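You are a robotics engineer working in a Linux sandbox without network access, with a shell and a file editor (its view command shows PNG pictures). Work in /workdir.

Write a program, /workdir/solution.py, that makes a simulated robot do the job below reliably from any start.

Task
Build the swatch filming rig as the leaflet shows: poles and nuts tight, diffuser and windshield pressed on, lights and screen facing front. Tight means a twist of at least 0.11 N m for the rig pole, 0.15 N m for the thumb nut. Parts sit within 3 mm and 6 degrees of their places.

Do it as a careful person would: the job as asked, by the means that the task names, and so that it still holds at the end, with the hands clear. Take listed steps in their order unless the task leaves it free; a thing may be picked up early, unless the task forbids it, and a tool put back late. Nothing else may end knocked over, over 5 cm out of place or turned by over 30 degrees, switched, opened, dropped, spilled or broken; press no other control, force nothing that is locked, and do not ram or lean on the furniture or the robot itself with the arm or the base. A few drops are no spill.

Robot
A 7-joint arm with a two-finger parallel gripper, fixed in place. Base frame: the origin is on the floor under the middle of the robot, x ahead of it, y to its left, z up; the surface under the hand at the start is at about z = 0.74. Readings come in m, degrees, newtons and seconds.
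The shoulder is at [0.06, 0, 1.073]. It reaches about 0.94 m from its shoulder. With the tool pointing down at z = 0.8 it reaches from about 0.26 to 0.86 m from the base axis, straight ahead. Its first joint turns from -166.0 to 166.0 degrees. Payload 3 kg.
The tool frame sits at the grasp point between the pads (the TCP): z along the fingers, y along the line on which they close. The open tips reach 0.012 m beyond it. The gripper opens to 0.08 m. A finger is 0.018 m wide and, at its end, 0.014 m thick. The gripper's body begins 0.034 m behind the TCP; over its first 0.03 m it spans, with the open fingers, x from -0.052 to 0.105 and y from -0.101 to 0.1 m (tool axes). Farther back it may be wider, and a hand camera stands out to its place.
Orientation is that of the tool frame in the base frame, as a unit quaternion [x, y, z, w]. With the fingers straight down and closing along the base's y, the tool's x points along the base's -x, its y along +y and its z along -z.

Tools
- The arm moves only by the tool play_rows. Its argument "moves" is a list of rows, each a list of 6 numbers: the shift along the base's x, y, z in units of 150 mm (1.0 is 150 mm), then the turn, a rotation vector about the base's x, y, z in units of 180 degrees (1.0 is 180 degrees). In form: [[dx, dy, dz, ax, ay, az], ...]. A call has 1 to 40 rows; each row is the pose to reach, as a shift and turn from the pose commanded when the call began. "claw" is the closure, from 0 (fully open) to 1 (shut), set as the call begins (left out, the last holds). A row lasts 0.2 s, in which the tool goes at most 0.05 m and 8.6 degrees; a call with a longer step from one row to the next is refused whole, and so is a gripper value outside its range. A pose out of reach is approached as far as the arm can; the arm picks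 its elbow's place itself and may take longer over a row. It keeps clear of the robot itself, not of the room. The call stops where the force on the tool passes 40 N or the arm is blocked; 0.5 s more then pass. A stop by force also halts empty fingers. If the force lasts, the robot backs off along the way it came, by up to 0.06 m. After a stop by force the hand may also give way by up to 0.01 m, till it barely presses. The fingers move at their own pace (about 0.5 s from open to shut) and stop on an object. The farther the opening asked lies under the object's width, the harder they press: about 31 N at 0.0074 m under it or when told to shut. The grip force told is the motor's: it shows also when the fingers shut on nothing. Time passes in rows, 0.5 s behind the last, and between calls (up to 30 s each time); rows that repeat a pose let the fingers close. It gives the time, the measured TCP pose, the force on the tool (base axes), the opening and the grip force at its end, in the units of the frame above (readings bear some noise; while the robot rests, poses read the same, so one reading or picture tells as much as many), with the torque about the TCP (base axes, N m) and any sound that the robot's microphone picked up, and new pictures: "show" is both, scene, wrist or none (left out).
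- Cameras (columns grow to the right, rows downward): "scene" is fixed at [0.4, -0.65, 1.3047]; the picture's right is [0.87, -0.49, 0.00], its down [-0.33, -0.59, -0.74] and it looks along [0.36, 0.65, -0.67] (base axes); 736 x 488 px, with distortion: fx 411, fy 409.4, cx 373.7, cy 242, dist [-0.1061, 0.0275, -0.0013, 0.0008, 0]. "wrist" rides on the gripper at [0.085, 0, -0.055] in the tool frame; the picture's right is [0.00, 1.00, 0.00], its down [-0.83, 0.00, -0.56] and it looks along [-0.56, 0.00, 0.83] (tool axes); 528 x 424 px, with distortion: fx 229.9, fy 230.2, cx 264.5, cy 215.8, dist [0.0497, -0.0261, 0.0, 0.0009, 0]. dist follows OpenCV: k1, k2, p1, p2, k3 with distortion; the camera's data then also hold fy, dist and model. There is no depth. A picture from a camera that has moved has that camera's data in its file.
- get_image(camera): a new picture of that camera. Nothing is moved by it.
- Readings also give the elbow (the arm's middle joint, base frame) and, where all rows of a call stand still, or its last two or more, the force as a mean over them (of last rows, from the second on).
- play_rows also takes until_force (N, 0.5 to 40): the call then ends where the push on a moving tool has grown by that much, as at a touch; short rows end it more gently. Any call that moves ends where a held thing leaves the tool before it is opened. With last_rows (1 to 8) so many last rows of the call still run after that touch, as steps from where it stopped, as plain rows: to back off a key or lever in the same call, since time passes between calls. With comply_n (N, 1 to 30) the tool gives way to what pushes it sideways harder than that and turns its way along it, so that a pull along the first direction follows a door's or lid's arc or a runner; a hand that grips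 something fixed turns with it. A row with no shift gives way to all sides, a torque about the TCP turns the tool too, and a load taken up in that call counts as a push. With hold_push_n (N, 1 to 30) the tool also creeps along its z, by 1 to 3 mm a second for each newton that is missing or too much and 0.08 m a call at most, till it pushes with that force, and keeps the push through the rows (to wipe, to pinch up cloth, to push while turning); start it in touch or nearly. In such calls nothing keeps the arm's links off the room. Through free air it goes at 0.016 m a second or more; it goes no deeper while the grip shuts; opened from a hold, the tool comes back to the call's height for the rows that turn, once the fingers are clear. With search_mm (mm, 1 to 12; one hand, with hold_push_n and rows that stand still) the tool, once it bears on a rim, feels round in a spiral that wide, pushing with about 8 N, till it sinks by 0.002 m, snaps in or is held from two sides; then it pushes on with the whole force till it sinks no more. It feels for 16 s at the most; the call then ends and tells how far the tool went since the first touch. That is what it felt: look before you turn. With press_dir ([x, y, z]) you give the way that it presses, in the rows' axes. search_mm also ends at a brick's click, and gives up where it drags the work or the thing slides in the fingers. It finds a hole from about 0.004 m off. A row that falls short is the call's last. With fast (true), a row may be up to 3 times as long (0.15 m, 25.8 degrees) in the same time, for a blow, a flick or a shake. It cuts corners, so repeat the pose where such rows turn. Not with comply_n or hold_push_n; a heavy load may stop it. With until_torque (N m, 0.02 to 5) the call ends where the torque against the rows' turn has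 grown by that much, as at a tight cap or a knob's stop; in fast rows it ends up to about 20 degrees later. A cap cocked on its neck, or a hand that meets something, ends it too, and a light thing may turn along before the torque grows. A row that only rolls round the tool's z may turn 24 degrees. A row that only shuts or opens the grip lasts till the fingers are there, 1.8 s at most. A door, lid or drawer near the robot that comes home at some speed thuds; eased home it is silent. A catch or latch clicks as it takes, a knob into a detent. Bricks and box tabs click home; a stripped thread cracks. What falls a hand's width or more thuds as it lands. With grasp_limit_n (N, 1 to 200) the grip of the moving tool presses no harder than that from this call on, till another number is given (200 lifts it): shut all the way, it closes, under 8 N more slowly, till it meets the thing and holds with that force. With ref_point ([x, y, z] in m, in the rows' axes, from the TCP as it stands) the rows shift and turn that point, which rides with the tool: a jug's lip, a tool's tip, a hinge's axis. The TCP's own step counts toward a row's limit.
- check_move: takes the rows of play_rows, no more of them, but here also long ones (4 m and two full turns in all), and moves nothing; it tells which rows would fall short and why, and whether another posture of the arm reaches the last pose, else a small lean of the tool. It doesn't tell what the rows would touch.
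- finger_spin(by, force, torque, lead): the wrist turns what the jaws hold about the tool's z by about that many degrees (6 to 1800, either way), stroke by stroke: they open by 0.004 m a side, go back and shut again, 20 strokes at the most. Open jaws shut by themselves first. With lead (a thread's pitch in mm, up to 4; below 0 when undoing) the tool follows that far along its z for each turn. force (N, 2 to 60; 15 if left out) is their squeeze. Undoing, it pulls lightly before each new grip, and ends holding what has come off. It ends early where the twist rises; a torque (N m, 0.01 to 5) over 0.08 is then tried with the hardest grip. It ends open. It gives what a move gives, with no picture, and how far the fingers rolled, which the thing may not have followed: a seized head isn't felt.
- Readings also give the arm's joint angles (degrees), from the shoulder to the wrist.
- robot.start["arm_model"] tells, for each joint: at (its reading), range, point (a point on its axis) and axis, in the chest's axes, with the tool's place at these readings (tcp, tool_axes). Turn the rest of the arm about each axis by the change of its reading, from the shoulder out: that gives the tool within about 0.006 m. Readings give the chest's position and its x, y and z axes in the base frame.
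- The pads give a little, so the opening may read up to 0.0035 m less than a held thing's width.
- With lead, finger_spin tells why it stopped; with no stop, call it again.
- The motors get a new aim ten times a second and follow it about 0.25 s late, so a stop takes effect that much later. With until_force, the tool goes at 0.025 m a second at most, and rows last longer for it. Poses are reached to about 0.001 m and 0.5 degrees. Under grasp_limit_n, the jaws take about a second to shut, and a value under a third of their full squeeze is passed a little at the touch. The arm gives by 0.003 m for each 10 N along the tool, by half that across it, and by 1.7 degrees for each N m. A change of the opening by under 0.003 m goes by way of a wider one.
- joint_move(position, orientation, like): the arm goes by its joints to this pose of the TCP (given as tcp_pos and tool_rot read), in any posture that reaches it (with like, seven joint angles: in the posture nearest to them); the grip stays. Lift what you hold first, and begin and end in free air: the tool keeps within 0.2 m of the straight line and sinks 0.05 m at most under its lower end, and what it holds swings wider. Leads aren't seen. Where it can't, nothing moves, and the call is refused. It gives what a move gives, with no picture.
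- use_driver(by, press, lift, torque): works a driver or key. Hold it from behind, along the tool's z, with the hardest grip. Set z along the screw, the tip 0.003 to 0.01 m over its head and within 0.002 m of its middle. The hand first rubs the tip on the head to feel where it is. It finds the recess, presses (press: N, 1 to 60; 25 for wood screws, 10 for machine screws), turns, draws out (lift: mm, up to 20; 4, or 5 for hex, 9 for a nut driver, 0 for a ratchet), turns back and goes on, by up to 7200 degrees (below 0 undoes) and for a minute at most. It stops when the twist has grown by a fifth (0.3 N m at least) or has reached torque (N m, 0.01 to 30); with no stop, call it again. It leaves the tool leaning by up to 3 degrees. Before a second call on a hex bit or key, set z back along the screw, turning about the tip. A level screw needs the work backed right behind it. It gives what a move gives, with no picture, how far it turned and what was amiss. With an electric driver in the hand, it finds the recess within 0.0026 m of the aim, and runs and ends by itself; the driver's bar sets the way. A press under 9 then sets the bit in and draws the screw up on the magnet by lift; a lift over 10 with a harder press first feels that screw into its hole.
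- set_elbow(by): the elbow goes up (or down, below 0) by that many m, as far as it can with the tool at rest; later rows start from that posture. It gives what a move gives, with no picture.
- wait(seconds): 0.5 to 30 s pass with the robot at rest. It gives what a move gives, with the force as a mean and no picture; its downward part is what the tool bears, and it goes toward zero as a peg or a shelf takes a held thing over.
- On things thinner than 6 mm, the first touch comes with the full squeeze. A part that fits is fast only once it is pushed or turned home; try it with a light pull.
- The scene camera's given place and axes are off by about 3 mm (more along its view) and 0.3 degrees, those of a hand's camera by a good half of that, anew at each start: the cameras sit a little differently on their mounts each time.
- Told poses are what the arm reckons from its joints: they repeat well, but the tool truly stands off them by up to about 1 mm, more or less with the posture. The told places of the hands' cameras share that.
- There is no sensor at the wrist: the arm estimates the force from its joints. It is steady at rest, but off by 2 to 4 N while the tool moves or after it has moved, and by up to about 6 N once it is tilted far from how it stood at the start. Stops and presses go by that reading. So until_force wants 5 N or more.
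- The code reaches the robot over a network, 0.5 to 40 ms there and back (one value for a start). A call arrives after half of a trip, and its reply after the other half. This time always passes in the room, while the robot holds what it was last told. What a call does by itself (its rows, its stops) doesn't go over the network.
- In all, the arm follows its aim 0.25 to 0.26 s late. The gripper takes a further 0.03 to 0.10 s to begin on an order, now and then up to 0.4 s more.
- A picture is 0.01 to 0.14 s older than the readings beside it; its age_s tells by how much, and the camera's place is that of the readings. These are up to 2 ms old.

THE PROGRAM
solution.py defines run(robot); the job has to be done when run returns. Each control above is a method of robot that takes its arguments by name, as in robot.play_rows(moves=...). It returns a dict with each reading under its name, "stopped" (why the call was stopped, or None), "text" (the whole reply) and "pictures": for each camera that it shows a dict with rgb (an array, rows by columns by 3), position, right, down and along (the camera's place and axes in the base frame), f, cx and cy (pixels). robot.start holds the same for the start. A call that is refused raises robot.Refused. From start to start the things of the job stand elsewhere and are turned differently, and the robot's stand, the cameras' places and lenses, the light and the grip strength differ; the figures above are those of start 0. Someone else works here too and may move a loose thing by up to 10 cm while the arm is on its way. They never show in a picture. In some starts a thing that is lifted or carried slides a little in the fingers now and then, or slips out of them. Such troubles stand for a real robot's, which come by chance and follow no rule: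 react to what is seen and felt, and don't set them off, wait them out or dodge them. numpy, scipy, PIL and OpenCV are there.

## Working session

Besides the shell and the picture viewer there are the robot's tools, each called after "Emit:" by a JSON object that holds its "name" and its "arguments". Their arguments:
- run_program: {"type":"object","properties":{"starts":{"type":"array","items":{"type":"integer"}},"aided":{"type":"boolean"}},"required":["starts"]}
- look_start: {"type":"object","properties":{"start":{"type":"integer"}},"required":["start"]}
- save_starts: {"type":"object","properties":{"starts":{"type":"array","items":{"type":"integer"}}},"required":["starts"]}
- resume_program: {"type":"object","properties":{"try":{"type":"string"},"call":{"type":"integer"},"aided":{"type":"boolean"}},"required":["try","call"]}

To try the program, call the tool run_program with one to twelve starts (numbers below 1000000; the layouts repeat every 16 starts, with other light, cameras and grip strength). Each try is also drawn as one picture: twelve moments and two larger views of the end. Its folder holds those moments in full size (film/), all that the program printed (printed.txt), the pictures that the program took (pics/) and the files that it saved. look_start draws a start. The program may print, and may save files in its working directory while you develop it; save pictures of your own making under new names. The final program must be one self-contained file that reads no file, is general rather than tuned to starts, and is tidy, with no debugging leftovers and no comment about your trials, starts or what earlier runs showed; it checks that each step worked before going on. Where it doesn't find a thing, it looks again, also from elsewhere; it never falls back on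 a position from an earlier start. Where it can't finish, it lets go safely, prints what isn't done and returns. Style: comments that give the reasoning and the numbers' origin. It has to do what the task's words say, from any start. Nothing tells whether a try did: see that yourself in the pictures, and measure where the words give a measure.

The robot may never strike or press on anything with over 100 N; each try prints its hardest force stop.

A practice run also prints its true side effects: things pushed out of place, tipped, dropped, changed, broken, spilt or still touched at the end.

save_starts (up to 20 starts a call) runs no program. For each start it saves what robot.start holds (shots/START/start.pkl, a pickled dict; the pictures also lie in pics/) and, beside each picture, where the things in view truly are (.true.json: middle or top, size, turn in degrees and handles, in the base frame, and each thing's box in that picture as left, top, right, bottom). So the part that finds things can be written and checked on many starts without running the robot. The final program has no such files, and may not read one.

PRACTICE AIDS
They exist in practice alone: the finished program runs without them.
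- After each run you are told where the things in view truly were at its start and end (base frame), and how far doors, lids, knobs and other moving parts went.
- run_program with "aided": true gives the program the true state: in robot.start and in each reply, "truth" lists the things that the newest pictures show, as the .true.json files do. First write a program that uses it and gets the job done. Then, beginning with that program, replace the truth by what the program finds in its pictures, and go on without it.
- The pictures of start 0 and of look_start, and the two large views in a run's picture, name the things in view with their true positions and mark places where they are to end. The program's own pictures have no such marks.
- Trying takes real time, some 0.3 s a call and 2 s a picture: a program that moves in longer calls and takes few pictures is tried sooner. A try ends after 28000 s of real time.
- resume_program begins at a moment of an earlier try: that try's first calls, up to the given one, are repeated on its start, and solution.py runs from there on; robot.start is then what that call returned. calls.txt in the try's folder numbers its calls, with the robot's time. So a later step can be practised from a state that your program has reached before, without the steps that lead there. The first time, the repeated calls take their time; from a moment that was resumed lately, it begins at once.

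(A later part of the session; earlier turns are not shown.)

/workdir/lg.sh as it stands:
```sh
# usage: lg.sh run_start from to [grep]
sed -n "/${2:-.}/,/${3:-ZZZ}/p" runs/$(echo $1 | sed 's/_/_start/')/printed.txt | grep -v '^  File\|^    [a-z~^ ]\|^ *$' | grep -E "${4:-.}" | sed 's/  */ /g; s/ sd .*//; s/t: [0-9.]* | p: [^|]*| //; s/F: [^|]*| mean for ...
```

```bash
cd /workdir; sh lg.sh 047_161 . ZZZ "pick|TRUE|Trying|FIND batt|shove|SHOVE|aside|RECOVER" 200 | head -70; echo ======; sh lg.sh 047_177 . ZZZ "pick|Trying|FIND batt|shove|SHOVE|aside|RECOVER" 200 | head -30
```

```text
 FIND battery pack 20 0.60 (([ 721., -557., 757.]), 3, array([-0., -0., 1.]), 1)
 pick rig pole 54 cost 0.0 tilt 0 gap 34 [-0. -0. 67.] [ 24. 12. 0. 154. 0. 14. -171.] None False
 pick rig pole 85 cost 0.0 tilt 0 gap 34 [ 0. -0. 67.] [ 31. 25. 0. 129. -0. 26. -104.] None False
 pick phone 118 cost 12.8 tilt 8 gap 80 [ 0. -0. 140.] [-31. 55. 0. 62. 5. 56. -34.] None [540. 280. 740.]
 pick battery pack 145 cost 9.3 tilt 38 gap 72 [ 0. 11. 30.] [ -32. 81. -10. 40. -32. 41. -104.] None False
Trying again: the battery pack doesn't show as it was thought to stand.
RECOVER 152
 FIND battery pack 8 0.59 (([ 755., -624., 757.]), 9, array([ 0., -0., 1.]), 1)
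 FIND battery pack 12 0.46 (([ 755., -624., 757.]), 5, array([ 0., -0., 1.]), 1)
 FIND battery pack 4 0.58 (([ 755., -624., 757.]), 9, array([ 0., -0., 1.]), 1)
 FIND battery pack 6 0.55 (([ 754., -624., 757.]), 5, array([-0., -0., 1.]), 1)
Trying again: the hand can't get at the battery pack or its place.
RECOVER 202
 FIND battery pack 4 0.56 (([ 754., -624., 757.]), 4, array([-0., -0., 1.]), 1)
 FIND battery pack 6 0.58 (([ 755., -624., 757.]), 8, array([-0., -0., 1.]), 1)
Trying again: the hand can't get at the battery pack or its place.
RECOVER 227
 FIND battery pack 4 0.58 (([ 755., -624., 757.]), 9, array([-0., -0., 1.]), 1)
 FIND battery pack 6 0.50 (([ 754., -623., 757.]), 8, array([-0., -0., 1.]), 1)
 FIND battery pack 10 0.47 (([ 754., -624., 757.]), 5, array([-0., -0., 1.]), 1)
 FIND battery pack 14 0.50 (([ 754., -624., 757.]), 5, array([-0., -0., 1.]), 1)
Trying again: the hand can't get at the battery pack or its place.
RECOVER 284
 FIND battery pack 4 0.59 (([ 755., -623., 757.]), 5, array([-0., -0., 1.]), 1)
 FIND battery pack 6 0.52 (([ 754., -624., 757.]), 8, array([-0., -0., 1.]), 1)
Trying again: the hand can't get at the battery pack or its place.
RECOVER 326
 FIND battery pack 4 0.56 (([ 755., -623., 757.]), 5, array([-0., -0., 1.]), 1)
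 FIND battery pack 6 0.55 (([ 755., -623., 757.]), 9, array([-0., -0., 1.]), 1)
Trying again: the hand can't get at the battery pack or its place.
RECOVER 369
 FIND battery pack 4 0.56 (([ 755., -623., 757.]), 5, array([-0., -0., 1.]), 1)
 FIND battery pack 6 0.46 (([ 754., -623., 757.]), 9, array([ 0., -0., 1.]), 1)
 FIND battery pack 10 0.50 (([ 754., -623., 757.]), 8, array([ 0., -0., 1.]), 1)
 FIND battery pack 14 0.50 (([ 754., -623., 757.]), 8, array([ 0., -0., 1.]), 1)
======
 FIND battery pack 20 0.63 (([ 721., -558., 757.]), 4, array([-0., -0., 1.]), 1)
 pick rig pole 56 cost 0.0 tilt 0 gap 34 [-0. 0. 67.] [ 24. 12. 0. 154. 0. 15. -21.] None False
 pick rig pole 88 cost 0.0 tilt 0 gap 34 [-0. -0. 67.] [ 31. 25. -0. 129. -0. 26. -74.] None False
 pick phone 121 cost 12.8 tilt 8 gap 80 [ 0. -0. 140.] [-31. 55. 0. 62. 5. 56. -34.] None [540. 280. 740.]
 pick battery pack 148 cost 9.3 tilt 38 gap 72 [ 0. 12. 30.] [ -32. 80. -10. 41. -32. 40. -104.] None False
 pick cross bar 192 cost 7.6 tilt 8 gap 38 [ 0. 0. 23.] [ -9. 48. -1. 94. -12. 36. -94.] None False
 pick thumb nut 225 cost 0.4 tilt 0 gap 38 [ 0. 0. 16.] [-34. 25. 0. 143. 0. 12. -49.] None False
 pick thumb nut 263 cost 1.5 tilt 0 gap 38 [-0. -0. 22.] [-27. 31. 0. 129. 0. 20. -12.] None False
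 pick fill light 305 cost 6.0 tilt 37 gap 58 [ 0. -20. 56.] [-32. 36. 7. 113. 100. 13. 55.] None False
 pick microphone 335 cost 0.0 tilt 0 gap 33 [ 0. -0. 37.] [ -46. 47. -0. 94. -0. 39. -171.] None False
 pick colour filter 368 cost 0.7 tilt 0 gap 15 [-0. -0. 51.] [ -23. 53. 0. 79. -0. 48. -115.] None False
 pick foam windshield 400 cost 0.0 tilt 0 gap 40 [ 0. 0. 23.] [ -32. 54. 0. 82. -0. 44. -122.] None False
 pick ring light 430 cost 11.5 tilt 7 gap 36 [50. 0. 15.] [ 6. 48. 0. 94. 1. 46. 5.] None False
 pick diffuser ring 468 cost 7.2 tilt 8 gap 30 [ 0. -50. 16.] [ 19. 57. 0. 76. 3. 54. -163.] None False
 pick shutter remote 515 cost 11.9 tilt 45 gap 44 [-10. 8. 42.] [-29. 58. 3. 77. 60. 47. 64.] None [ 460. -400. 740.]
 pick shutter remote 548 cost 4.5 tilt 38 gap 42 [ 0. 2. 44.] [ -53. 45. 1. 96. 23. 72. -155.] None False
 pick phone 583 cost 1.7 tilt 30 gap 80 [ 0. -2. 114.] [ 31. 21. -0. 143. 0. -14. 0.] None False
```

```bash
cd /workdir; cat src/e_plan.py
```

```text
# ----------------------------------------------------------------------------- planning

SLACK = 6.0         # room between each open finger and the part
BACK_OFF = 25.0     # the last stretch of an approach runs along the fingers
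AMPLE = 25.0        # more clearance than this earns nothing
AWKWARD = 3.0       # a pick that costs more than this has little room or is near a joint's end
REGRASP = 3.0       # the cost of having to take hold of a part once more
LOW = 40.0          # things lower than this pass under the hand's body, and don't topple if shoved
CHANCE = np.random.default_rng(0)

Grasps = namedtuple("Grasps", "poses width cost")
# What to do next with a part. tool: the hand's pose in the part's frame when it comes to it with
# that gap. Then it either shoves the part a way, or holds it at grasp and takes it to the rig,
# or to a target on the table if there is one.
Plan = namedtuple("Plan", "cost tool gap posture way grasp width target", defaults=[np.inf] + [None] * 7)


def opening(width):
    return int(min(FULL_GAP, round(width + 2 * SLACK)))


@functools.cache
def grasps_of(kind):
    """Tool poses in a part's frame: every grip from all round its closing axis, at several depths."""
    pad = np.array([(x, 0, z) for x in spread(-8, 8, 2) for z in spread(-5, 11, 2)])
    found = []
    for grip in kind.grips:
        square = Y if grip.axis[2] else Z
        sides = [side for across in (square, np.cross(square, grip.axis)) for side in (across, -across)]
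        poses = []
        for tilt, anchor in itertools.product(np.arange(0, 360, 7.5), grip.anchors):
            ahead = carry(turn(grip.axis, tilt), square)
            lifts = [0 * Z] + [by * up for up in sides if dot(up, ahead) < -0.55 for by in (3, 6, 9, 10.5, 12)]
            for lift, closing in itertools.product(lifts, (grip.axis, -grip.axis)):
                poses.append(shift(anchor + lift - 3 * ahead))
                poses[-1][:3, :3] = np.stack([np.cross(closing, ahead), closing, ahead], 1)
        poses = np.array(poses)
        hand = hand_shape(round(grip.width))
        poses = poses[gaps_to(poses, hand.bounds[2:], kind.points).min(1) > 1.9]
        poses = poses[carry_each(poses, hand.corners[:16])[:, 2].min(1) > kind.sunk]
        pressed = [kind.distance(carry_each(poses, pad + side * (grip.width / 2 - 1.2) * Y).transpose(0, 2, 1)) < 0
                   for side in (-1, 1)]
        cover = np.min(np.sum(pressed, 2), 0)
        cover = cover / cover.max()
        found += [(pose, grip.width, grip.cost + kind.dislike(pose) + 3 * (1 - share) ** 2)
                  for pose, share in zip(poses, cover) if share > 0.25]
    return Grasps(*map(np.array, zip(*found)))


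def above_table(poses, gap):
    return (poses[..., 2, :3] @ hand_shape(gap).corners.T).min(-1) + poses[..., 2, 3] > TABLE + 1.2


def grasps_on_table(kind, up):
    """Which of a part's grasps are level and clear of the table while it has the given axis up."""
    poses = kind.resting(up) @ kind.alike[:, None] @ grasps_of(kind).poses
    return ((np.abs(poses[..., 2, 1]) < 0.05) & above_table(poses, 0)).any(0)


def gaps_to(poses, bounds, points):
    """How far the points keep from each of the boxes that ride on each pose (up to a few cm)."""
    gaps = np.full((len(poses), len(bounds)), 2 * AMPLE, np.float32)
    middles, halves = bounds.mean(1).astype(np.float32), (bounds[:, 1] - bounds[:, 0]).astype(np.float32) / 2
    points = points.astype(np.float32)
    for first in range(0, len(poses), 24):
        part = poses[first:first + 24]
        back = inv(part).astype(np.float32)
        centres, extents = carry_each(part, middles), np.abs(part[:, :3, :3]) @ halves.T + AMPLE + 6
        lows, highs = (centres - extents).min(0).T, (centres + extents).max(0).T
        for k, (middle, half) in enumerate(zip(middles, halves)):
            near = points[((points > lows[k]) & (points < highs[k])).all(1)]
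            if len(near):
                excess = np.abs(carry_each(back, near) - middle[:, None]) - half[:, None]
                gaps[first:first + 24, k] = outside(excess.transpose(0, 2, 1)).min(1)
    return gaps


def thinned(points, step):
    return points[np.unique((points // step).astype(int), axis=0, return_index=True)[1]]


def contortion(postures):
    """The cost of an elbow swung aside or a twisted forearm, from which the arm gets away only by wide swings."""
    return (postures[:, 2] / 60) ** 2 + (postures[:, 2] / 75) ** 6 + (postures[:, 4] / 115) ** 4


class Room:
    """What the arm has to keep clear of: the table, the bodies on it and the walls.

    squeeze: by how much the usual safety margins are cut, for a tight spot. whim: a direction that the
    hand had better not face, so that what has failed isn't tried in just the same way again.
    """

    def __init__(self, kinematics, bodies, borders, clutter=np.zeros((0, 3)), squeeze=0, whim=0 * Z):
        # Any border of the table is taken for a wall, unless the robot stands beyond it.
        self.kinematics, self.borders, self.squeeze, self.whim = kinematics, borders, squeeze, whim
        self.walls = [(normal, offset) for normal, offset in borders if offset > 0]
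        points = np.concatenate([body.points for body in bodies] + [clutter])
        self.points = thinned(points[np.argsort(-points[:, 2])], 5)

    def box_gaps(self, poses, shape):
        corners = carry_each(poses, shape.corners).reshape(len(poses), 3, -1, 8)
        gaps = gaps_to(poses, shape.bounds, self.points)
        for normal, offset in self.walls:
            gaps = np.minimum(gaps, offset - np.einsum("c,ncbk->nbk", normal, corners).max(2))
        return gaps, corners[:, 2].min(2) - TABLE

    def clearance(self, poses, postures, gap, held=None, close=False):
        """The room to spare about hand and arm, after allowing for how well each bit is known."""
        gaps, heights = self.box_gaps(poses, hand_shape(gap))
        spare = [np.minimum(gaps, heights)[:, :4].min(1) - 1.2, gaps[:, 4:].min(1) - 6,
                 2.5 * heights[:, 4:].min(1) - 10]
        if close:
            # In close work the fingers are near what was measured, so less will do, and least under their tips.
            beside = gaps_to(shift(8 * Z) @ poses, hand_shape(gap).bounds[:4], self.points)
            spare[:1] = 25 * spare[0], 3 * beside.min(1) - 4
        centres, radii = self.kinematics.balls(postures)
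        high = self.points[self.points[:, 2] > (centres[..., 2] - radii).min() - AMPLE]
        if len(high):
            spare.append((KDTree(high).query(centres, distance_upper_bound=100)[0] - radii).min(1))
        spare += [(offset - centres @ normal - radii).min(1) for normal, offset in [(-Z, -TABLE), *self.walls]]
        spare.append(self.kinematics.off_mast(postures) + 15)
        if held is not None:
            spare.append(np.min(self.box_gaps(poses @ held.pose, held.shape), (0, 2)) - 2)
        return np.minimum(np.min(spare, 0) + self.squeeze, AMPLE)

    def in_free_air(self, poses, postures):
        return np.all([self.clearance(poses, postures, gap) >= AMPLE for gap in (0, FULL_GAP)], 0)

    def costs(self, poses, gap, least_ease=0.2):
        """How awkward it is to open or shut the fingers at each pose, and the postures for it."""
        costs, postures = np.full(len(poses), np.inf), np.zeros((len(poses), 7))
        tilt, least_ease = angle(poses[:, :3, 2], -Z), least_ease * (1 - self.squeeze / 6)
        left = np.flatnonzero((tilt < 95) & above_table(poses, gap))
        if len(left):
            postures[left], ease = self.kinematics.inverse(poses[left])
            left, ease = left[ease > least_ease], ease[ease > least_ease]
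        spare = np.full(len(left), AMPLE)
        for back, up in ((0, 0), (BACK_OFF, 0), (BACK_OFF, 50)):
            if len(left):
                there = shift(up * Z) @ poses[left] @ shift(-back * Z)
                near, easy = self.kinematics.follow(there, postures[left])
                ease, spare = np.minimum(ease, easy), np.minimum(spare, self.clearance(there, near, gap, close=True))
                keep = (ease > least_ease) & (spare > 0)
                left, ease, spare = left[keep], ease[keep], spare[keep]
        if len(left):
            camera_low = np.maximum(-poses[left, 2, 0], 0)
            costs[left] = (4 * (1 - np.minimum(ease, 1)) ** 2 + 4 * (1 - spare / AMPLE) ** 3 + 6 * np.exp(-spare / 3)
                           + 0.5 * (tilt[left] / 45) ** 2 + camera_low + contortion(postures[left]))
        unwelcome = poses[:, :3, 0] @ self.whim
        return costs + np.maximum(unwelcome, -0.7 * unwelcome), postures

    def gap_for(self, *widths):
        return opening(max(widths) - 1.5 * self.squeeze)

    def grasp_costs(self, kind, pose, loose, upright=False, span=0, wanted=True):
        """For each grasp of a part at a pose: its cost, and the best tool pose and posture among those alike."""
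        grasps = grasps_of(kind)
        poses = pose @ kind.alike[:, None] @ grasps.poses
        costs, postures = np.full(poses.shape[:2], np.inf), np.zeros(poses.shape[:2] + (7,))
        usable = (np.abs(poses[..., 2, 1]) * loose < 0.05 + askew(pose)) & wanted
        if upright:
            usable &= (poses[..., 2, 2] < -0.999) & (norm(grasps.poses[:, :2, 3]) < 0.1)
        for width in set(grasps.width):
            chosen, gap = usable & (grasps.width == width), self.gap_for(width, span) if loose else opening(width)
            costs[chosen], postures[chosen] = self.costs(poses[chosen], gap)
        # A part that is held far from its middle may swivel between the pads.
        costs += np.abs(np.cross(poses[..., :3, 3] - carry(pose, kind.middle), poses[..., :3, 1])[..., 2]) / 60
        best = costs.argmin(0), np.arange(costs.shape[1])
        return costs[best] + grasps.cost / 2, poses[best], postures[best]

    def headroom(self, spots):
        """How far it is from each spot to the nearest thing that isn't low."""
        return KDTree(self.points[self.points[:, 2] > TABLE + LOW, :2]).query(spots[..., :2])[0]

    def free_spots(self, radius, count=3):
        """Roomy places on the table at a handy distance, the best first."""
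        spots = np.mgrid[-200:900:20, -900:900:20].reshape(2, -1).T.astype(float)
        distance = norm(spots - self.kinematics.shoulder[:2])
        free = KDTree(self.points[:, :2]).query(spots)[0]
        inside = np.min([offset - spots @ normal[:2] for normal, offset in self.borders], 0)
        worth = np.minimum(free, radius + 40) + np.minimum(self.headroom(spots), 190) / 2 - np.abs(distance - 560) / 3
        worth += np.minimum(inside, 130)
        worth[(inside < radius + 25) | (free < 0.6 * radius + 15) | (free > 200) | (distance < 360)] = -np.inf
        chosen = []
        while len(chosen) < count and np.isfinite(worth.max()):
            chosen.append(spots[worth.argmax()])
            worth[norm(spots - chosen[-1]) < 110] = -np.inf
        return chosen

    def viewpoint(self, target, views, others):
        """The tool pose and posture from which a look at some points adds most to the given views."""
        last, middle = views[-1], target.mean(0)
        eye = carry(inv(last.carrier), last.eye)
        sideways = unit(np.cross(middle - self.kinematics.shoulder, Z))
        poses = np.array([
            shift(middle - distance * (turn(Z, yaw) @ turn(Y, elevation))[:3, 0]) @ turn(sideways, outward)
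            @ turn(Z, yaw + askew) @ turn(Y, min(elevation - 45, 0)) @ DOWN @ shift(-eye)
            for distance, elevation, yaw, askew, outward
            in itertools.product((150, 200, 260, 340), (35, 55), range(0, 360, 20), (-25, 0, 25), (0, 25))])

        def knowledge(eyes):
            # Left and right edges check each other, so a picture tells most about the sideways direction.
            level = unit(np.cross(eyes - middle, Z))
            axes = np.stack([level, np.cross(level, unit(eyes - middle)) / 2.5], 2)
            return axes @ axes.transpose(0, 2, 1) / (100 + norm(eyes - middle))[:, None, None] ** 2

        eyes = carry_each(poses, eye[None])[..., 0]
        known = knowledge(np.array([view.eye for view in views])).sum(0)
        shown = last.sees(carry(last.carrier, carry_each(inv(poses), target).transpose(0, 2, 1)), margin=15).mean(1)
        costs = np.log(np.einsum("nii->n", inv(known + knowledge(eyes))[:, :2, :2])) + 4 * (1 - shown)
        postures, ease = self.kinematics.inverse(poses)
        costs += 2 * (1 - np.minimum(ease, 1)) ** 2 + np.abs(postures[:, 4]) / 200 + contortion(postures)
        costs += poses[:, :3, 0] @ self.whim / 4
        best = np.inf, None
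        for k in np.argsort(costs):
            if costs[k] < best[0] and ease[k] > 0.2 and self.in_free_air(poses[[k]], postures[[k]])[0]:
                hidden = np.any([other.blocks(eyes[k], target + 5 * unit(eyes[k] - target), 0) for other in others], 0)
                best = min(best, (costs[k] + 4 * hidden.mean(), k))
        return None if best[1] is None else (poses[best[1]], postures[best[1]])

    def route(self, start, start_posture, end, end_posture, gap, held=None):
        """The lowest clear way between two poses, as (pose, posture) stops for moves by the joints."""
        def raised(pose, posture, level):
            inward = unit((self.kinematics.shoulder - pose[:3, 3]) * (X + Y))
            poses = np.array([shift((level - pose[2, 3]) * Z + by * inward) @ pose for by in (0, 30, 60, 100, -50)])
            postures, ease = self.kinematics.follow(poses, posture)
            return [(p, q) for p, q, e in zip(poses, postures, ease) if e > 0.15 and level > pose[2, 3] + 10][:1]

        def strayed(posture):
            """Up to four stops towards the free air overhead, each the best of some picked at random about the last."""
            overhead = (start[:3, 3] + end[:3, 3] + self.kinematics.shoulder) / 3 * (X + Y) + (TABLE + 560) * Z
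            for _ in range(CHANCE.integers(5)):
                postures = np.clip(posture + CHANCE.uniform(-25, 25, (20, 7)), *self.kinematics.limits + [[10], [-10]])
                postures[:, 3] = np.clip(postures[:, 3], 60, max(posture[3], 155))
                legs = np.concatenate(np.linspace(postures, posture, 3, endpoint=False))
                poses = self.kinematics.forward(legs)[0]
                spare = self.clearance(poses, legs, gap, held).reshape(3, -1).min(0)
                best = (norm(poses[:len(postures), :3, 3] - overhead) - 10 * spare).argmin()
                posture = postures[best]
                yield poses[best], posture

        def ways():
            for level in np.arange(min(start[2, 3], end[2, 3]), TABLE + 560, 40):
                yield *raised(start, start_posture, level), *raised(end, end_posture, level)
            # Near a joint's end the hand can't rise as it stands; then stops are picked at random.
            for _ in range(100 * bool(best[0] < -8)):
                yield *strayed(start_posture), *reversed([*strayed(end_posture)])

        best = -np.inf, None
        for way in ways():
            stops = [(start, start_posture), *way, (end, end_posture)]
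            path = np.concatenate([np.linspace(a, b, 2 + int(np.abs((b - a) / [1, 1, 2, 1, 3, 3, 6]).max() / 1.2))
                                   for (_, a), (_, b) in zip(stops, stops[1:])])
            poses = self.kinematics.forward(path)[0]
            spare = self.clearance(poses, path, gap, held)
            # Near its ends a way can't have more room than the ends have.
            wanted = np.min([np.full(len(path), AMPLE - 5)] + [
                spare[k] - 3 + 0.15 * norm(poses[:, :3, 3] - poses[k, :3, 3]) for k in (0, -1)], 0)
            margin = (spare - wanted).min()
            if margin >= 0:
                return stops[1:]
            if margin > best[0] and spare.min() > min(spare[0], spare[-1], 3) - 3:
                best = margin, stops[1:]
        return best[1]


def cheapest(plans):
    return min(plans, key=lambda plan: plan.cost, default=Plan())


def plan_transfer(room, part, goal, upright, spots=None):
    """The first move on the cheapest way to a goal.

    The way leads over the table if no grasp suits both ends, or if spots are given for that.
    """
    kind, grasps = part.shape, grasps_of(part.shape)
    place = room.grasp_costs(kind, goal, False, upright)[0]
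    picks = [(*room.grasp_costs(kind, part.pose, True), np.eye(4), 0)]
    if picks[0][0].min() > AWKWARD:
        picks += [(*room.grasp_costs(kind, part.pose @ by, True, span=span), by, span) for by, span in kind.rough]
    easiest = min(costs.min() for costs, *_ in picks)

    def transfers(onward, target):
        for costs, poses, postures, nudge, span in picks:
            # The fingers turn a part more surely by its flat sides than by its ends.
            costs = costs + onward + bool(span) * np.where(grasps.width > grasps.width.min(), 5, 1)
            k = costs.argmin()
            yield Plan(costs[k], inv(part.pose) @ poses[k], room.gap_for(grasps.width[k], span), postures[k], None,
                       inv(part.pose @ nudge) @ poses[k], grasps.width[k], target)

    best, stages = next(transfers(place, None)) if spots is None else Plan(), []
    spots = room.free_spots(kind.radius) if spots is None else spots
    # The axis that is up as the part is let go, and as it is taken again. One that has fallen over may have to
    # be turned round as it lies; so near the table the hand can't tip it fully, and lets it fall the rest.
    now, ways = part.pose[2, :3].round(), [(up, up, 1.5) for up in kind.steady]
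    if now[2] < 1:
        ways += [(unit(up + np.tan(np.radians(by)) * side), up, 1.5) for up, by, side in kind.tips if up[2] > now[2]]
        ways += [(now, now, 2 * REGRASP)] * all((now != up).any() for up in kind.steady)
    for spot, (left, up, reluctance) in itertools.product(spots, ways):
        if best.cost <= easiest + place.min() + REGRASP + reluctance + len(stages) / 8:
            continue
        # Only those grasps are worked out that lead here, or on from here.
        come = [grasps_on_table(kind, other) for _, other, _ in ways if (other != up).any()]
        come += [costs < min(costs.min() + 2, np.sort(costs)[60]) if (up == now).all() else costs < np.inf
                 for costs, *_ in picks]
        go = [place < np.inf] + [grasps_on_table(kind, other) for other, rest, _ in ways if (rest != up).any()]
        for yaw in range(0, 360 // (len(kind.alike) if abs(left[2]) == 1 else 1), 30):
            pose, rest = (shift(*spot, 0) @ turn(Z, yaw) @ kind.resting(axis) for axis in (left, up))
            if room.box_gaps(pose[None], kind)[0].min() > 12:
                stages.append((pose, room.grasp_costs(kind, pose, True, wanted=np.any(come, 0))[0],
                               room.grasp_costs(kind, rest, True, wanted=np.any(go, 0))[0]))
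        # What it costs to get the part to its goal from each grasp, with one more change of grip each round.
        to_go = place
        for _ in range(3):
            options = [(leave + REGRASP + (take + to_go).min(), pose) for pose, leave, take in stages]
            to_go = np.min([place] + [onward for onward, _ in options], 0)
        best = cheapest([best] + [plan for option in options for plan in transfers(*option)])
    if easiest > AWKWARD + REGRASP and part.points[:, 2].max() < TABLE + LOW:
        def cost_at(pose):
            # Even where it still can't be gripped, it is better off away from tall things and the end of reach.
            spots = np.array([part.middle, carry(pose, kind.middle)])[:, :2]
            gain, = np.diff(room.headroom(spots) - 2 * np.maximum(norm(spots - room.kinematics.shoulder[:2]), 750))
            return min(room.grasp_costs(kind, pose, True)[0].min(), 40 - gain / 5 if gain > 5 else np.inf)

        shove = plan_shove(room, part, cost_at, 80)
        best = cheapest([best, shove._replace(cost=shove.cost + REGRASP + place.min())])
    return best


def plan_shove(room, body, cost_at, farthest):
    """The best way to shove a body along the table, given the cost of working with it at a pose."""
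    def room_at(way):
        return Body(body.shape, shift(way) @ body.pose).distance(room.points).min()

    points, up, plans = body.points - body.middle, body.pose[2, :3], []
    height, over = float(np.ptp(points[:, 2])), body.middle * (X + Y) + (TABLE + 7) * Z
    with_body = Room(room.kinematics, [body], room.borders, room.points, room.squeeze)
    for by in range(0, 360, 15 if room.squeeze else 30):
        yaw = turn(Z, bearing(body.pose[:3, np.abs(up).argmin()]) + by)
        ahead, across = yaw[:3, :2].T
        gap, face = int(min(FULL_GAP, 0.4 * np.ptp(points @ across))), over + (points @ ahead).min() * ahead
        # Two fingers apart, square to a face, keep the body from turning. They start a lead away from it.
        square = by % 90 == 0 or not yaw_sector(body.shape, up)
        stands = [(lead, shift(face - (9 + lead) * ahead) @ yaw @ turn(Y, lean) @ turn(Z, flip))
                  for lead, lean, flip in itertools.product((5, 7, 10, 14), range(-30, 21, 10), (0, 180))
                  if square and height > 8]
        # Where no finger fits behind a part, or it lies too flat for them, they rest on its top and drag it.
        tops = [shift(spot + (height - 7) * Z) @ yaw @ turn(Z, twist) for spot in (over, face + 8 * ahead)
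                for twist in range(0, 360, 30) if body.shape is not FOOT and height < 0.65 * np.ptp(points @ ahead)]
        # Both have to bear on it, and leaning fingers hang lower with their corners.
        stands += [(0, top @ shift((4 + abs(lean) / 6.5) * Z) @ turn(Y, lean)) for top in tops
                   if body.distance(carry(top, np.outer([-1, 1], (gap / 2 + 4) * Y) - Z)).max() < 0
                   for lean in range(-50, 51, 10)]
        leads = np.array([lead for lead, _ in stands])
        poses = np.reshape([tips for _, tips in stands], (-1, 4, 4)) @ DOWN @ shift(-12 * Z)
        costs, postures = with_body.costs(poses, gap)
        costs += np.where(leads, leads / 100, 4)
        few = costs.argsort()[:min(np.isfinite(costs).sum(), 50)]
        leads, poses, postures, costs = leads[few], poses[few], postures[few], costs[few]
        for length in range(10, farthest + 1, 10):
            way, margin = length * ahead, min(room_at(0 * Z), 3 + length / 6 * (not room.squeeze))
            if not len(poses) or room_at(way) < margin or not within(room.borders, body.points + way, 10).all():
                break
            both = np.maximum(costs, room.costs(shift(way) @ poses, gap)[0] + 4 * (leads == 0))
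            k = both.argmin()
            if both[k] + length / 50 < cheapest(plans).cost:
                plans.append(Plan(both[k] + length / 50 + cost_at(shift(way) @ body.pose), inv(body.pose) @ poses[k],
                                  gap, postures[k], way + max(leads[k], 2) * ahead))
    return cheapest(plans)
```

```bash
cd /workdir; sed -n 1,400p src/g_build.py
```

```text
# ----------------------------------------------------------------------------- looking about

HIGH = 1060.0       # at this height the fingers pass over the leaflet, the tallest thing on the table
GIVE = 4.5          # the pads give by up to 3.5 mm, and the parts' widths are known to 1 mm


class Workplace:
    """What is known of the things on the table, and how the arm gets about and looks at them."""

    def __init__(self, robot):
        self.robot, self.arm, self.kinematics = robot, Arm(robot), Kinematics(robot.start)
        self.mount = Mount(robot.start["pictures"]["wrist"], self.arm.pose)
        self.rig, self.loose, self.fixtures = {}, [], []
        self.borders, self.clutter, self.squeeze, self.whim = [], np.zeros((0, 3)), 0, 0 * Z
        self.held, self.width = None, 0
        self.views, self.stations, self.surveyed = [], [], False

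    @property
    def foot(self):
        return self.rig["foot"]

    def bodies(self, *without):
        return [body for body in [*self.rig.values(), *self.loose, *self.fixtures] if body not in without]

    def room(self, *without, also=()):
        bodies = [*self.bodies(*without), *also]
        return Room(self.kinematics, bodies, self.borders, self.clutter, self.squeeze, self.whim)

    def check(self, arrived=True):
        if self.held and self.arm.gap < max(self.width - GIVE, 1.2):
            raise Trouble(f"the {self.held.shape.name} slipped out of the grip")
        if not arrived:
            raise Trouble(f"the arm fell short ({self.arm.reply['stopped']})")

    def move(self, pose, step=30.0, **options):
        self.check(self.arm.move(pose, step, **options))

    def swing(self, pose, posture, halvings=3):
        """Goes by the joints, evenly. A long move, or one that the arm won't make, is made in halves."""
        arm = self.arm
        way = self.kinematics.forward(np.linspace(arm.joints, posture, 9))[0]
        bulge = (way - np.linspace(way[0], way[-1], 9))[:, :3, 3]
        # Where the tool would sink by 50 mm or stray by 200 mm, the arm takes a way of its own.
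        if np.abs(posture - arm.joints).max() < 130 and bulge[:, 2].min() > -30 and norm(bulge).max() < 130:
            try:
                arrived = arm.swing(pose, posture)
                if arrived or arm.reply["stopped"] or not halvings:
                    return self.check(arrived)
            except self.robot.Refused:
                if not halvings:
                    return self.move(pose)
            halvings -= 1
        self.swing(way[4], (arm.joints + posture) / 2, halvings)
        self.swing(pose, posture, halvings)

    def travel(self, pose, posture, *shunned):
        arm, room = self.arm, self.room(also=shunned)
        posture = self.kinematics.follow(pose, posture)[0][0]
        stops = room.route(arm.pose, arm.joints, pose, posture, round(arm.gap), self.held)
        if stops is None:
            raise Trouble("there is no clear way for the arm")
        for stop in stops:
            self.swing(*stop)

    def look(self):
        picture = self.robot.get_image(camera="wrist")["pictures"]["wrist"]
        riders = [Body(hand_in_view(round(self.arm.gap)), np.eye(4))] + [self.held] * bool(self.held)
        return View(picture, self.mount, self.arm.pose, [Body(b.shape, self.arm.pose @ b.pose) for b in riders])

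    def look_again(self, body, views):
        """One more picture of a body, from another side."""
        target = thinned(body.points, body.shape.radius / 2)
        stop = self.room().viewpoint(target, views, self.bodies(body))
        if stop:
            self.travel(*stop)
        return self.look()

    def look_round(self, spot, height=HIGH):
        """Four pictures a quarter turn apart, from as nearly over a spot as reach and room allow."""
        shoulder, room, views = self.kinematics.shoulder, self.room(), []
        spot = spot * (X + Y) + height * Z
        handy = shoulder + 450 * unit((self.foot.middle - shoulder) * (X + Y) if self.rig else X)
        places = [spot + part * (handy - spot) * (X + Y) + up * Z
                  for part in spread(0, 1, 0.1) for up in range(0, 200, 30)]
        places.sort(key=lambda place: norm(place - spot))
        rolls = self.kinematics.limits[:, 6].mean() + np.array([-135, -45, 45, 135])
        for roll in rolls[::1 if self.arm.joints[6] < rolls.mean() else -1]:
            poses = np.array([shift(place) @ turn(Z, bearing(place - shoulder) - roll) @ DOWN for place in places])
            postures, ease = self.kinematics.inverse(poses)
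            usable = (ease > 0.6) & room.in_free_air(poses, postures)
            if usable.any():
                self.travel(poses[usable.argmax()], postures[usable.argmax()])
                if self.arm.gap < FULL_GAP - 5:
                    self.arm.stay(gap=FULL_GAP)
                views.append(self.look())
        return views

    def look_further(self):
        station = self.stations.pop(0)
        self.views += self.look_round(station, max(station[2], HIGH))

    def sight(self, kind, others, props=(), enough=1.0):
        """Finds a thing (with any holder), looking from further stations until it shows well enough."""
        sightings = []
        while True:
            rating, found = Search(self.views, self.borders, self.fixtures[:1]).find(kind, others, props)
            if found:
                # Pictures from afar lower the rating, but bear it out by singling out the same place.
                sightings.append((rating, found[0].middle))
                rating = max(rated for rated, place in sightings if norm(place - found[0].middle) < 8)
            # With few pictures a look-alike is easily taken for it.
            if rating > min(enough, SURE if self.stations and len(self.views) < 12 else SEEN):
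                return found
            if not self.stations:
                raise Trouble(f"the {kind.name} is nowhere to be seen")
            self.look_further()

    def find_part(self, kind):
        holders = [body for body in self.fixtures if any(body.shape is rest.holder for rest in kind.rests)]
        part, *holder = self.sight(kind, self.bodies(*holders), self.bodies() * self.surveyed)
        self.loose.append(part)
        self.clutter = self.clutter[part.distance(self.clutter) > 12]
        if holder:
            self.fixtures = [body for body in self.fixtures if body not in holders] + holder
        return part

    def find_missing(self):
        """Finds the parts still wanted, the showy ones first, so that they aren't taken for the pale ones."""
        known = Counter(body.shape for body in self.bodies() + [self.held] * bool(self.held))
        wanted = Counter(step.kind for step in STEPS) - known
        kinds = RING_LIGHT, BAR, PHONE, FILL_LIGHT, FILTER, NUT, WINDSHIELD, MICROPHONE, REMOTE, BATTERY, POLE, DIFFUSER
        return [self.find_part(kind) for kind in kinds for _ in range(wanted[kind])]

    def examine(self, part):
        """Looks closely at a part that may have fallen, and finds it anew in those pictures."""
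        for _ in range(3):
            close = [self.look()]
            for _ in range(2):
                close.append(self.look_again(part, close))
            self.views += close[1:]
            self.loose.remove(part)
            part, before = self.find_part(part.shape), part
            if norm(part.middle - before.middle) < 25:
                break
        else:
            self.loose.remove(part)
            raise Trouble(f"the pictures don't agree on where the {part.shape.name} is")
        # The windshield can't stand on its dome.
        if part.shape.telltale is not None and not (part.shape is WINDSHIELD and part.pose[2, 2] > 0.9):
            part.pose = right_way_up(part, close[1:])

    def stations_along_table(self):
        right, back = turn(Z, bearing(self.fixtures[0].pose[:3, 0]))[:3, :2].T
        return [self.fixtures[0].pose[:3, 3] + x * right - y * back
                for x, y in ((-280, 200), (230, 150), (480, 230), (0, 380), (0, 80), (350, 420), (-300, 420), (450, 0))]

    def survey(self):
        """Finds the foot, the leaflet, the table's edges and the parts, and calibrates the camera."""
        scene, self.rig, self.loose, self.fixtures = self.robot.start["pictures"]["scene"], {}, [], []
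        self.arm.move_by(max(HIGH - self.arm.pose[2, 3], 0) * Z)
        self.views = [View(scene, Mount(scene, np.eye(4)), np.eye(4))]
        # Until the walls are known, the hand only goes over its own start and over the foot, which lies ahead.
        self.stations, self.borders = [self.arm.pose[:3, 3] + up * Z for up in (0, 100, 200)], [(-X, -150)]
        self.look_further()
        # Before calibration the pictures agree poorly, but nothing else is as large and dark as the foot.
        self.rig["foot"], = self.sight(FOOT, [], enough=0.3)
        over_foot = self.look_round(self.foot.middle)
        self.views = self.views[1:] + over_foot
        self.rig["foot"], = self.sight(FOOT, [], enough=0.3)
        calibrate([self.foot], over_foot)

        self.stations.insert(0, self.arm.pose[:3, 3] + 150 * Z)
        picture, = self.sight(LEAFLET_PICTURE, self.bodies())
        leaflet = Body(LEAFLET, picture.pose)
        fit([picture, leaflet], self.views, (2, 2, 1, 0, 0, 1.5), self.bodies())
        self.fixtures, self.borders = [leaflet], table_borders(self.views, leaflet, self.foot)
        self.stations = self.stations_along_table()
        for _ in range(3):
            self.look_further()
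        self.find_missing()
        if all(body.shape is not REMOTE_HOLDER for body in self.fixtures):
            # Unknown things are given a wide berth, which this holder doesn't need if it stands empty somewhere.
            rating, holder = Search(self.views, self.borders, [leaflet]).find(REMOTE_HOLDER, self.bodies(), [])
            self.fixtures += holder * bool(rating > SEEN)
        self.clutter = other_things(self.views, self.bodies(), self.borders)

        # Pictures from two heights tell the camera's place from its tilt; close ones also tell the foot's front.
        self.views = self.look_round(self.foot.middle, 900)
        before = self.foot.middle
        self.find_rig()
        calibrate([self.foot], self.views + over_foot * bool(norm(self.foot.middle - before) < 6))
        self.surveyed = True

    def seen_again(self, body):
        """A body as the newest pictures show it; None if it isn't about where it was."""
        now, others = Body(body.shape, body.pose), self.bodies(body)
        views = [view for view in best_views(body, self.views, others, 4) if self.in_plain_view(body, view, 520)]
        return None if views and settle([now], views, others, reversed_worth=1 - 0.2 * self.surveyed) < SEEN else now

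    def in_plain_view(self, body, view, reach):
        return norm(view.eye - body.middle) < reach and view.sees(body.points[:30], self.bodies(body)).mean() > 0.6

    def find_rig(self):
        self.move_rig((self.seen_again(self.foot) or self.sight(FOOT, self.bodies(*self.rig.values()))[0]).pose)

    def move_rig(self, pose):
        """Takes the foot to have this pose, and all that is on it to have gone along."""
        if self.surveyed and dot(pose[:3, 0], self.foot.pose[:3, 0]) < 0:
            # Once parts hide its pockets, the foot looks alike either way round.
            pose = pose @ turn(Z, 180)
        change = pose @ inv(self.foot.pose)
        for body in self.rig.values():
            body.pose = change @ body.pose

    def take_stock(self, near):
        """Checks where the things about a spot are, and finds any that are missing."""
        self.views, self.stations = [], [near, *self.stations_along_table()]
        self.look_further()
        self.find_rig()
        self.loose = list(filter(None, map(self.seen_again, self.loose)))
        for part in self.find_missing():
            self.examine(part)

    def confirm(self, body, view):
        """Checks that a body shows where it is expected. The phone may have come to lean in its slot."""
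        def rating(pose):
            return rate(Body(body.shape, pose), [view], self.bodies(body), NEARBY).max()

        if not self.in_plain_view(body, view, 400):
            return
        needed = GONE
        if body.shape is PHONE:
            if abs(body.pose[2, 2]) > 0.9:
                body.pose = max((body.pose @ PHONE.leaning(lean) for lean in PHONE.leans),
                                key=lambda pose: rating(pose) * (1 - 3 * askew(pose)))
            # Its outline doesn't tell its screen from its back.
            needed = max(GONE, rating(nudged(body.pose, 0, 180 * Z, body.middle)) / 1.3)
        if rating(body.pose) < needed:
            raise Trouble(f"the {body.shape.name} doesn't show as it was thought to stand")

    def lean_on_rig(self, name, views):
        """How a part leans on the rig, as a turn about its own axes. One that doesn't show there is given up."""
        part, kind = self.rig[name], self.rig[name].shape
        group = [body for body in self.rig.values() if body is part or (kind, body.shape) == (RING_LIGHT, DIFFUSER)]
        others = self.bodies(*group)

        def rating(lean, shown):
            bodies = [Body(body.shape, part.pose @ kind.leaning(lean) @ inv(part.pose) @ body.pose) for body in group]
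            fit(bodies, shown, (1.5,) * 6, others)
            return rate(bodies[0], shown, others + bodies)[0] * (1 - 0.1 * lean.any())

        shown = best_views(part, [view for view in views if norm(view.eye - part.middle) < 450], others, 3)
        for looks in range(3):
            ratings = [rating(lean, shown) for lean in kind.leans]
            self.note("on", (name, ratings, len(shown)))
            if max(ratings) > GONE:
                return kind.leans[np.argmax(ratings)]
            views.append(self.look_again(part, views))
            shown = views[-looks - 1:]
        self.rig = {name: body for name, body in self.rig.items() if body not in group}
        raise Trouble(f"the {name} isn't in its place")


# ----------------------------------------------------------------------------- the work

# Distances and directions by which a part is tried beside its measured place; the fits have 0.5 mm of play.
PECKS = [(0, 0)] + [(0.9, by) for by in (0, 180, 60, 240, 120, 300)] + [
    (1.8, by + back) for by in (0, 30, 150, 60, 120, 90) for back in (0, 180)]


class Builder(Workplace):
    def __init__(self, robot):
        super().__init__(robot)
        self.seats, self.rig_views, self.hand_views, self.laid_aside = {"foot": np.eye(4)}, [], [], []
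        self.hanging = False        # whether the diffuser is yet to be pressed on
        self.untight = []           # parts that were screwed on without the twist being felt to rise

    def approach(self, part, plan):
        """Brings the open fingers to a part, measuring it anew at each stage."""
        arm = self.arm

        def tool(back=0.0, up=0.0):
            return shift(up * Z) @ part.pose @ plan.tool @ shift(-back * Z)

        def measure(view):
            self.confirm(part, view)
            views.append(view)
            if part.shape is BAR:
                part.pose = lengthwise(part, views, self.bodies(part))
            turnable, propped = yaw_sector(part.shape, part.pose[2, :3]) > 90, askew(part.pose) > 0.002
            fit([part], views, (3, 3, 0.4 + propped, 2 * propped, 2 * propped, 4 * turnable), self.bodies())

        views, foreseen = [], self.look()
        foreseen.carrier, foreseen.covers = tool(BACK_OFF), [Body(hand_in_view(round(arm.gap)), tool(BACK_OFF))]
        measure(self.look_again(part, [foreseen]))
        arm.stay(gap=plan.gap)
        self.travel(tool(BACK_OFF, 50), plan.posture)
        measure(self.look())
        self.move(tool(BACK_OFF), 17)
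        measure(self.look())
        arm.move(tool(), 4, until_force=8)
        try:
            self.check(norm(difference(arm.pose, tool())[0]) < 2.5)
            measure(self.look())
        except Trouble:
            self.back_off()
            raise
        arm.move(tool())

    def back_off(self):
        """Draws the fingers back and lifts them; returns the pictures from on the way."""
        self.arm.move(self.arm.aim @ shift(-BACK_OFF * Z), 13)
        views = [self.look()]
        self.arm.move_by(50 * Z)
        return views + [self.look()]

    def let_go(self):
        self.held = None
        self.arm.stay(gap=opening(self.width))
        return self.back_off()

    def shove(self, body, plan):
        arm = self.arm
        self.approach(body, plan)
        before = body.middle
        if carry(arm.pose, 12 * Z)[2] > body.points[:, 2].max() + 2:
            # The arm gives, so that 3 mm beyond the touch it presses with about 7 N.
            arm.move_by(-10 * Z, 1.2, until_force=6)
            arm.move_by(-3 * Z)
        start = arm.aim
        # The heavy foot judders, which stops the arm; fingers that rise as they go don't add to its weight.
        rise = 12 * (body.shape is FOOT) * Z
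        for _ in range(4):
            if arm.move(shift(plan.way + rise) @ start, 1.5, until_force=30):
                break
        body.pose = shift(difference(start, arm.pose)[0] * (X + Y) - 7 * unit(plan.way)) @ body.pose
        arm.move_by(-5 * unit(plan.way))
        self.back_off()
        self.rig_views = []
        self.take_stock(body.middle)
        if any(other.shape is body.shape and norm(other.middle - before) < 3 for other in self.bodies()):
            raise Trouble(f"the {body.shape.name} didn't give way")

    def pick(self, part, plan):
        arm, self.width = self.arm, plan.gap - 2 * SLACK
        self.approach(part, plan)
        if part.points[:, 2].max() < TABLE + 6:
            # The tips only get hold of so low an edge if they are right down on the table.
            arm.move_by(-4 * Z, 0.8, until_force=5)
        for _ in range(3):
            # A stop by force halts the fingers too.
            if arm.stay(2, gap=0, grasp_limit_n=60):
                break
        if not max(plan.width - GIVE, 1.2) < arm.gap < plan.width + 3.5:
            gap = arm.gap
            self.let_go()
            raise Trouble(f"the fingers shut to {gap:.1f} mm on the {part.shape.name}")
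        # The pads centre and align the part; it keeps only its errors within their plane.
        error = inv(arm.pose) @ part.pose @ plan.tool
        self.held = Body(part.shape, shift(error[:3, 3] * (X + Z)) @ turn(rotvec(error) * Y) @ inv(plan.grasp))
        self.width = max(plan.width, arm.gap)
        self.loose.remove(part)
        self.hand_views, arm.snapped = [self.look()], False
        self.move(shift(35 * Z) @ arm.aim, 9)
        if part.shape is MICROPHONE:
            self.measure_held([self.look()])

    def measure_held(self, views):
        """Finds how the held part sits in the hand; returns whether it has slid."""
        held, earlier = self.held, self.hand_views
        if held.shape is FILTER and abs(held.pose[1, 1]) > 0.9:
            return False        # seen edge on, it is a mere line however it sits
        downs = [-view.carrier[2, :3] for view in (earlier[0], views[0])]
        slide = slide_in_hand(held, earlier[0].from_hand(), [view.from_hand() for view in views],
                              downs[:1 + (angle(*downs) > 20)])
        self.hand_views = earlier + views if slide is None else views
        if slide is not None:
            held.pose = slide @ held.pose
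        if held.shape is MICROPHONE:
            upper = Body(Shape(*MICROPHONE.solids[1:]), held.pose)
            views = [view.from_hand() for view in self.hand_views]
            fit([upper], views, (1, 0.5, 1, 0.2, 1, 0.2))
            held.pose = held.pose @ turn(Z, peg_turn(upper, views))
            self.note("peg", Body(MICROPHONE, self.arm.pose @ held.pose))
        if held.shape is RING_LIGHT and abs(held.middle[1]) > 20:
            # Held by its wall it may roll down between the pads, which shifts the unseen peg by 2.6 mm a degree.
            downhill = np.sign(np.cross(held.pose[:3, 3], downs[1]) @ held.pose[:3, 2])
            roll = diode_turn(held, views[-1].from_hand(), 6 * downhill)
            held.pose = held.pose @ turn(Z, roll)
            return slide is not None or abs(roll) > 1.5
        return slide is not None

    def aim_at(self, goal):
        """Of the turns in which the held part fits its goal, the handiest: its cost, pose and the arm's posture."""
        goals = goal @ self.held.shape.alike
        # It never sits in the hand just as planned, so it may be let go 1 mm higher and nearer a joint's end.
        costs, postures = self.room().costs(shift(Z) @ goals @ inv(self.held.pose), opening(self.width), least_ease=0.1)
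        # A first stroke with the whole of the wrist's roll before it gets a thread well started.
```

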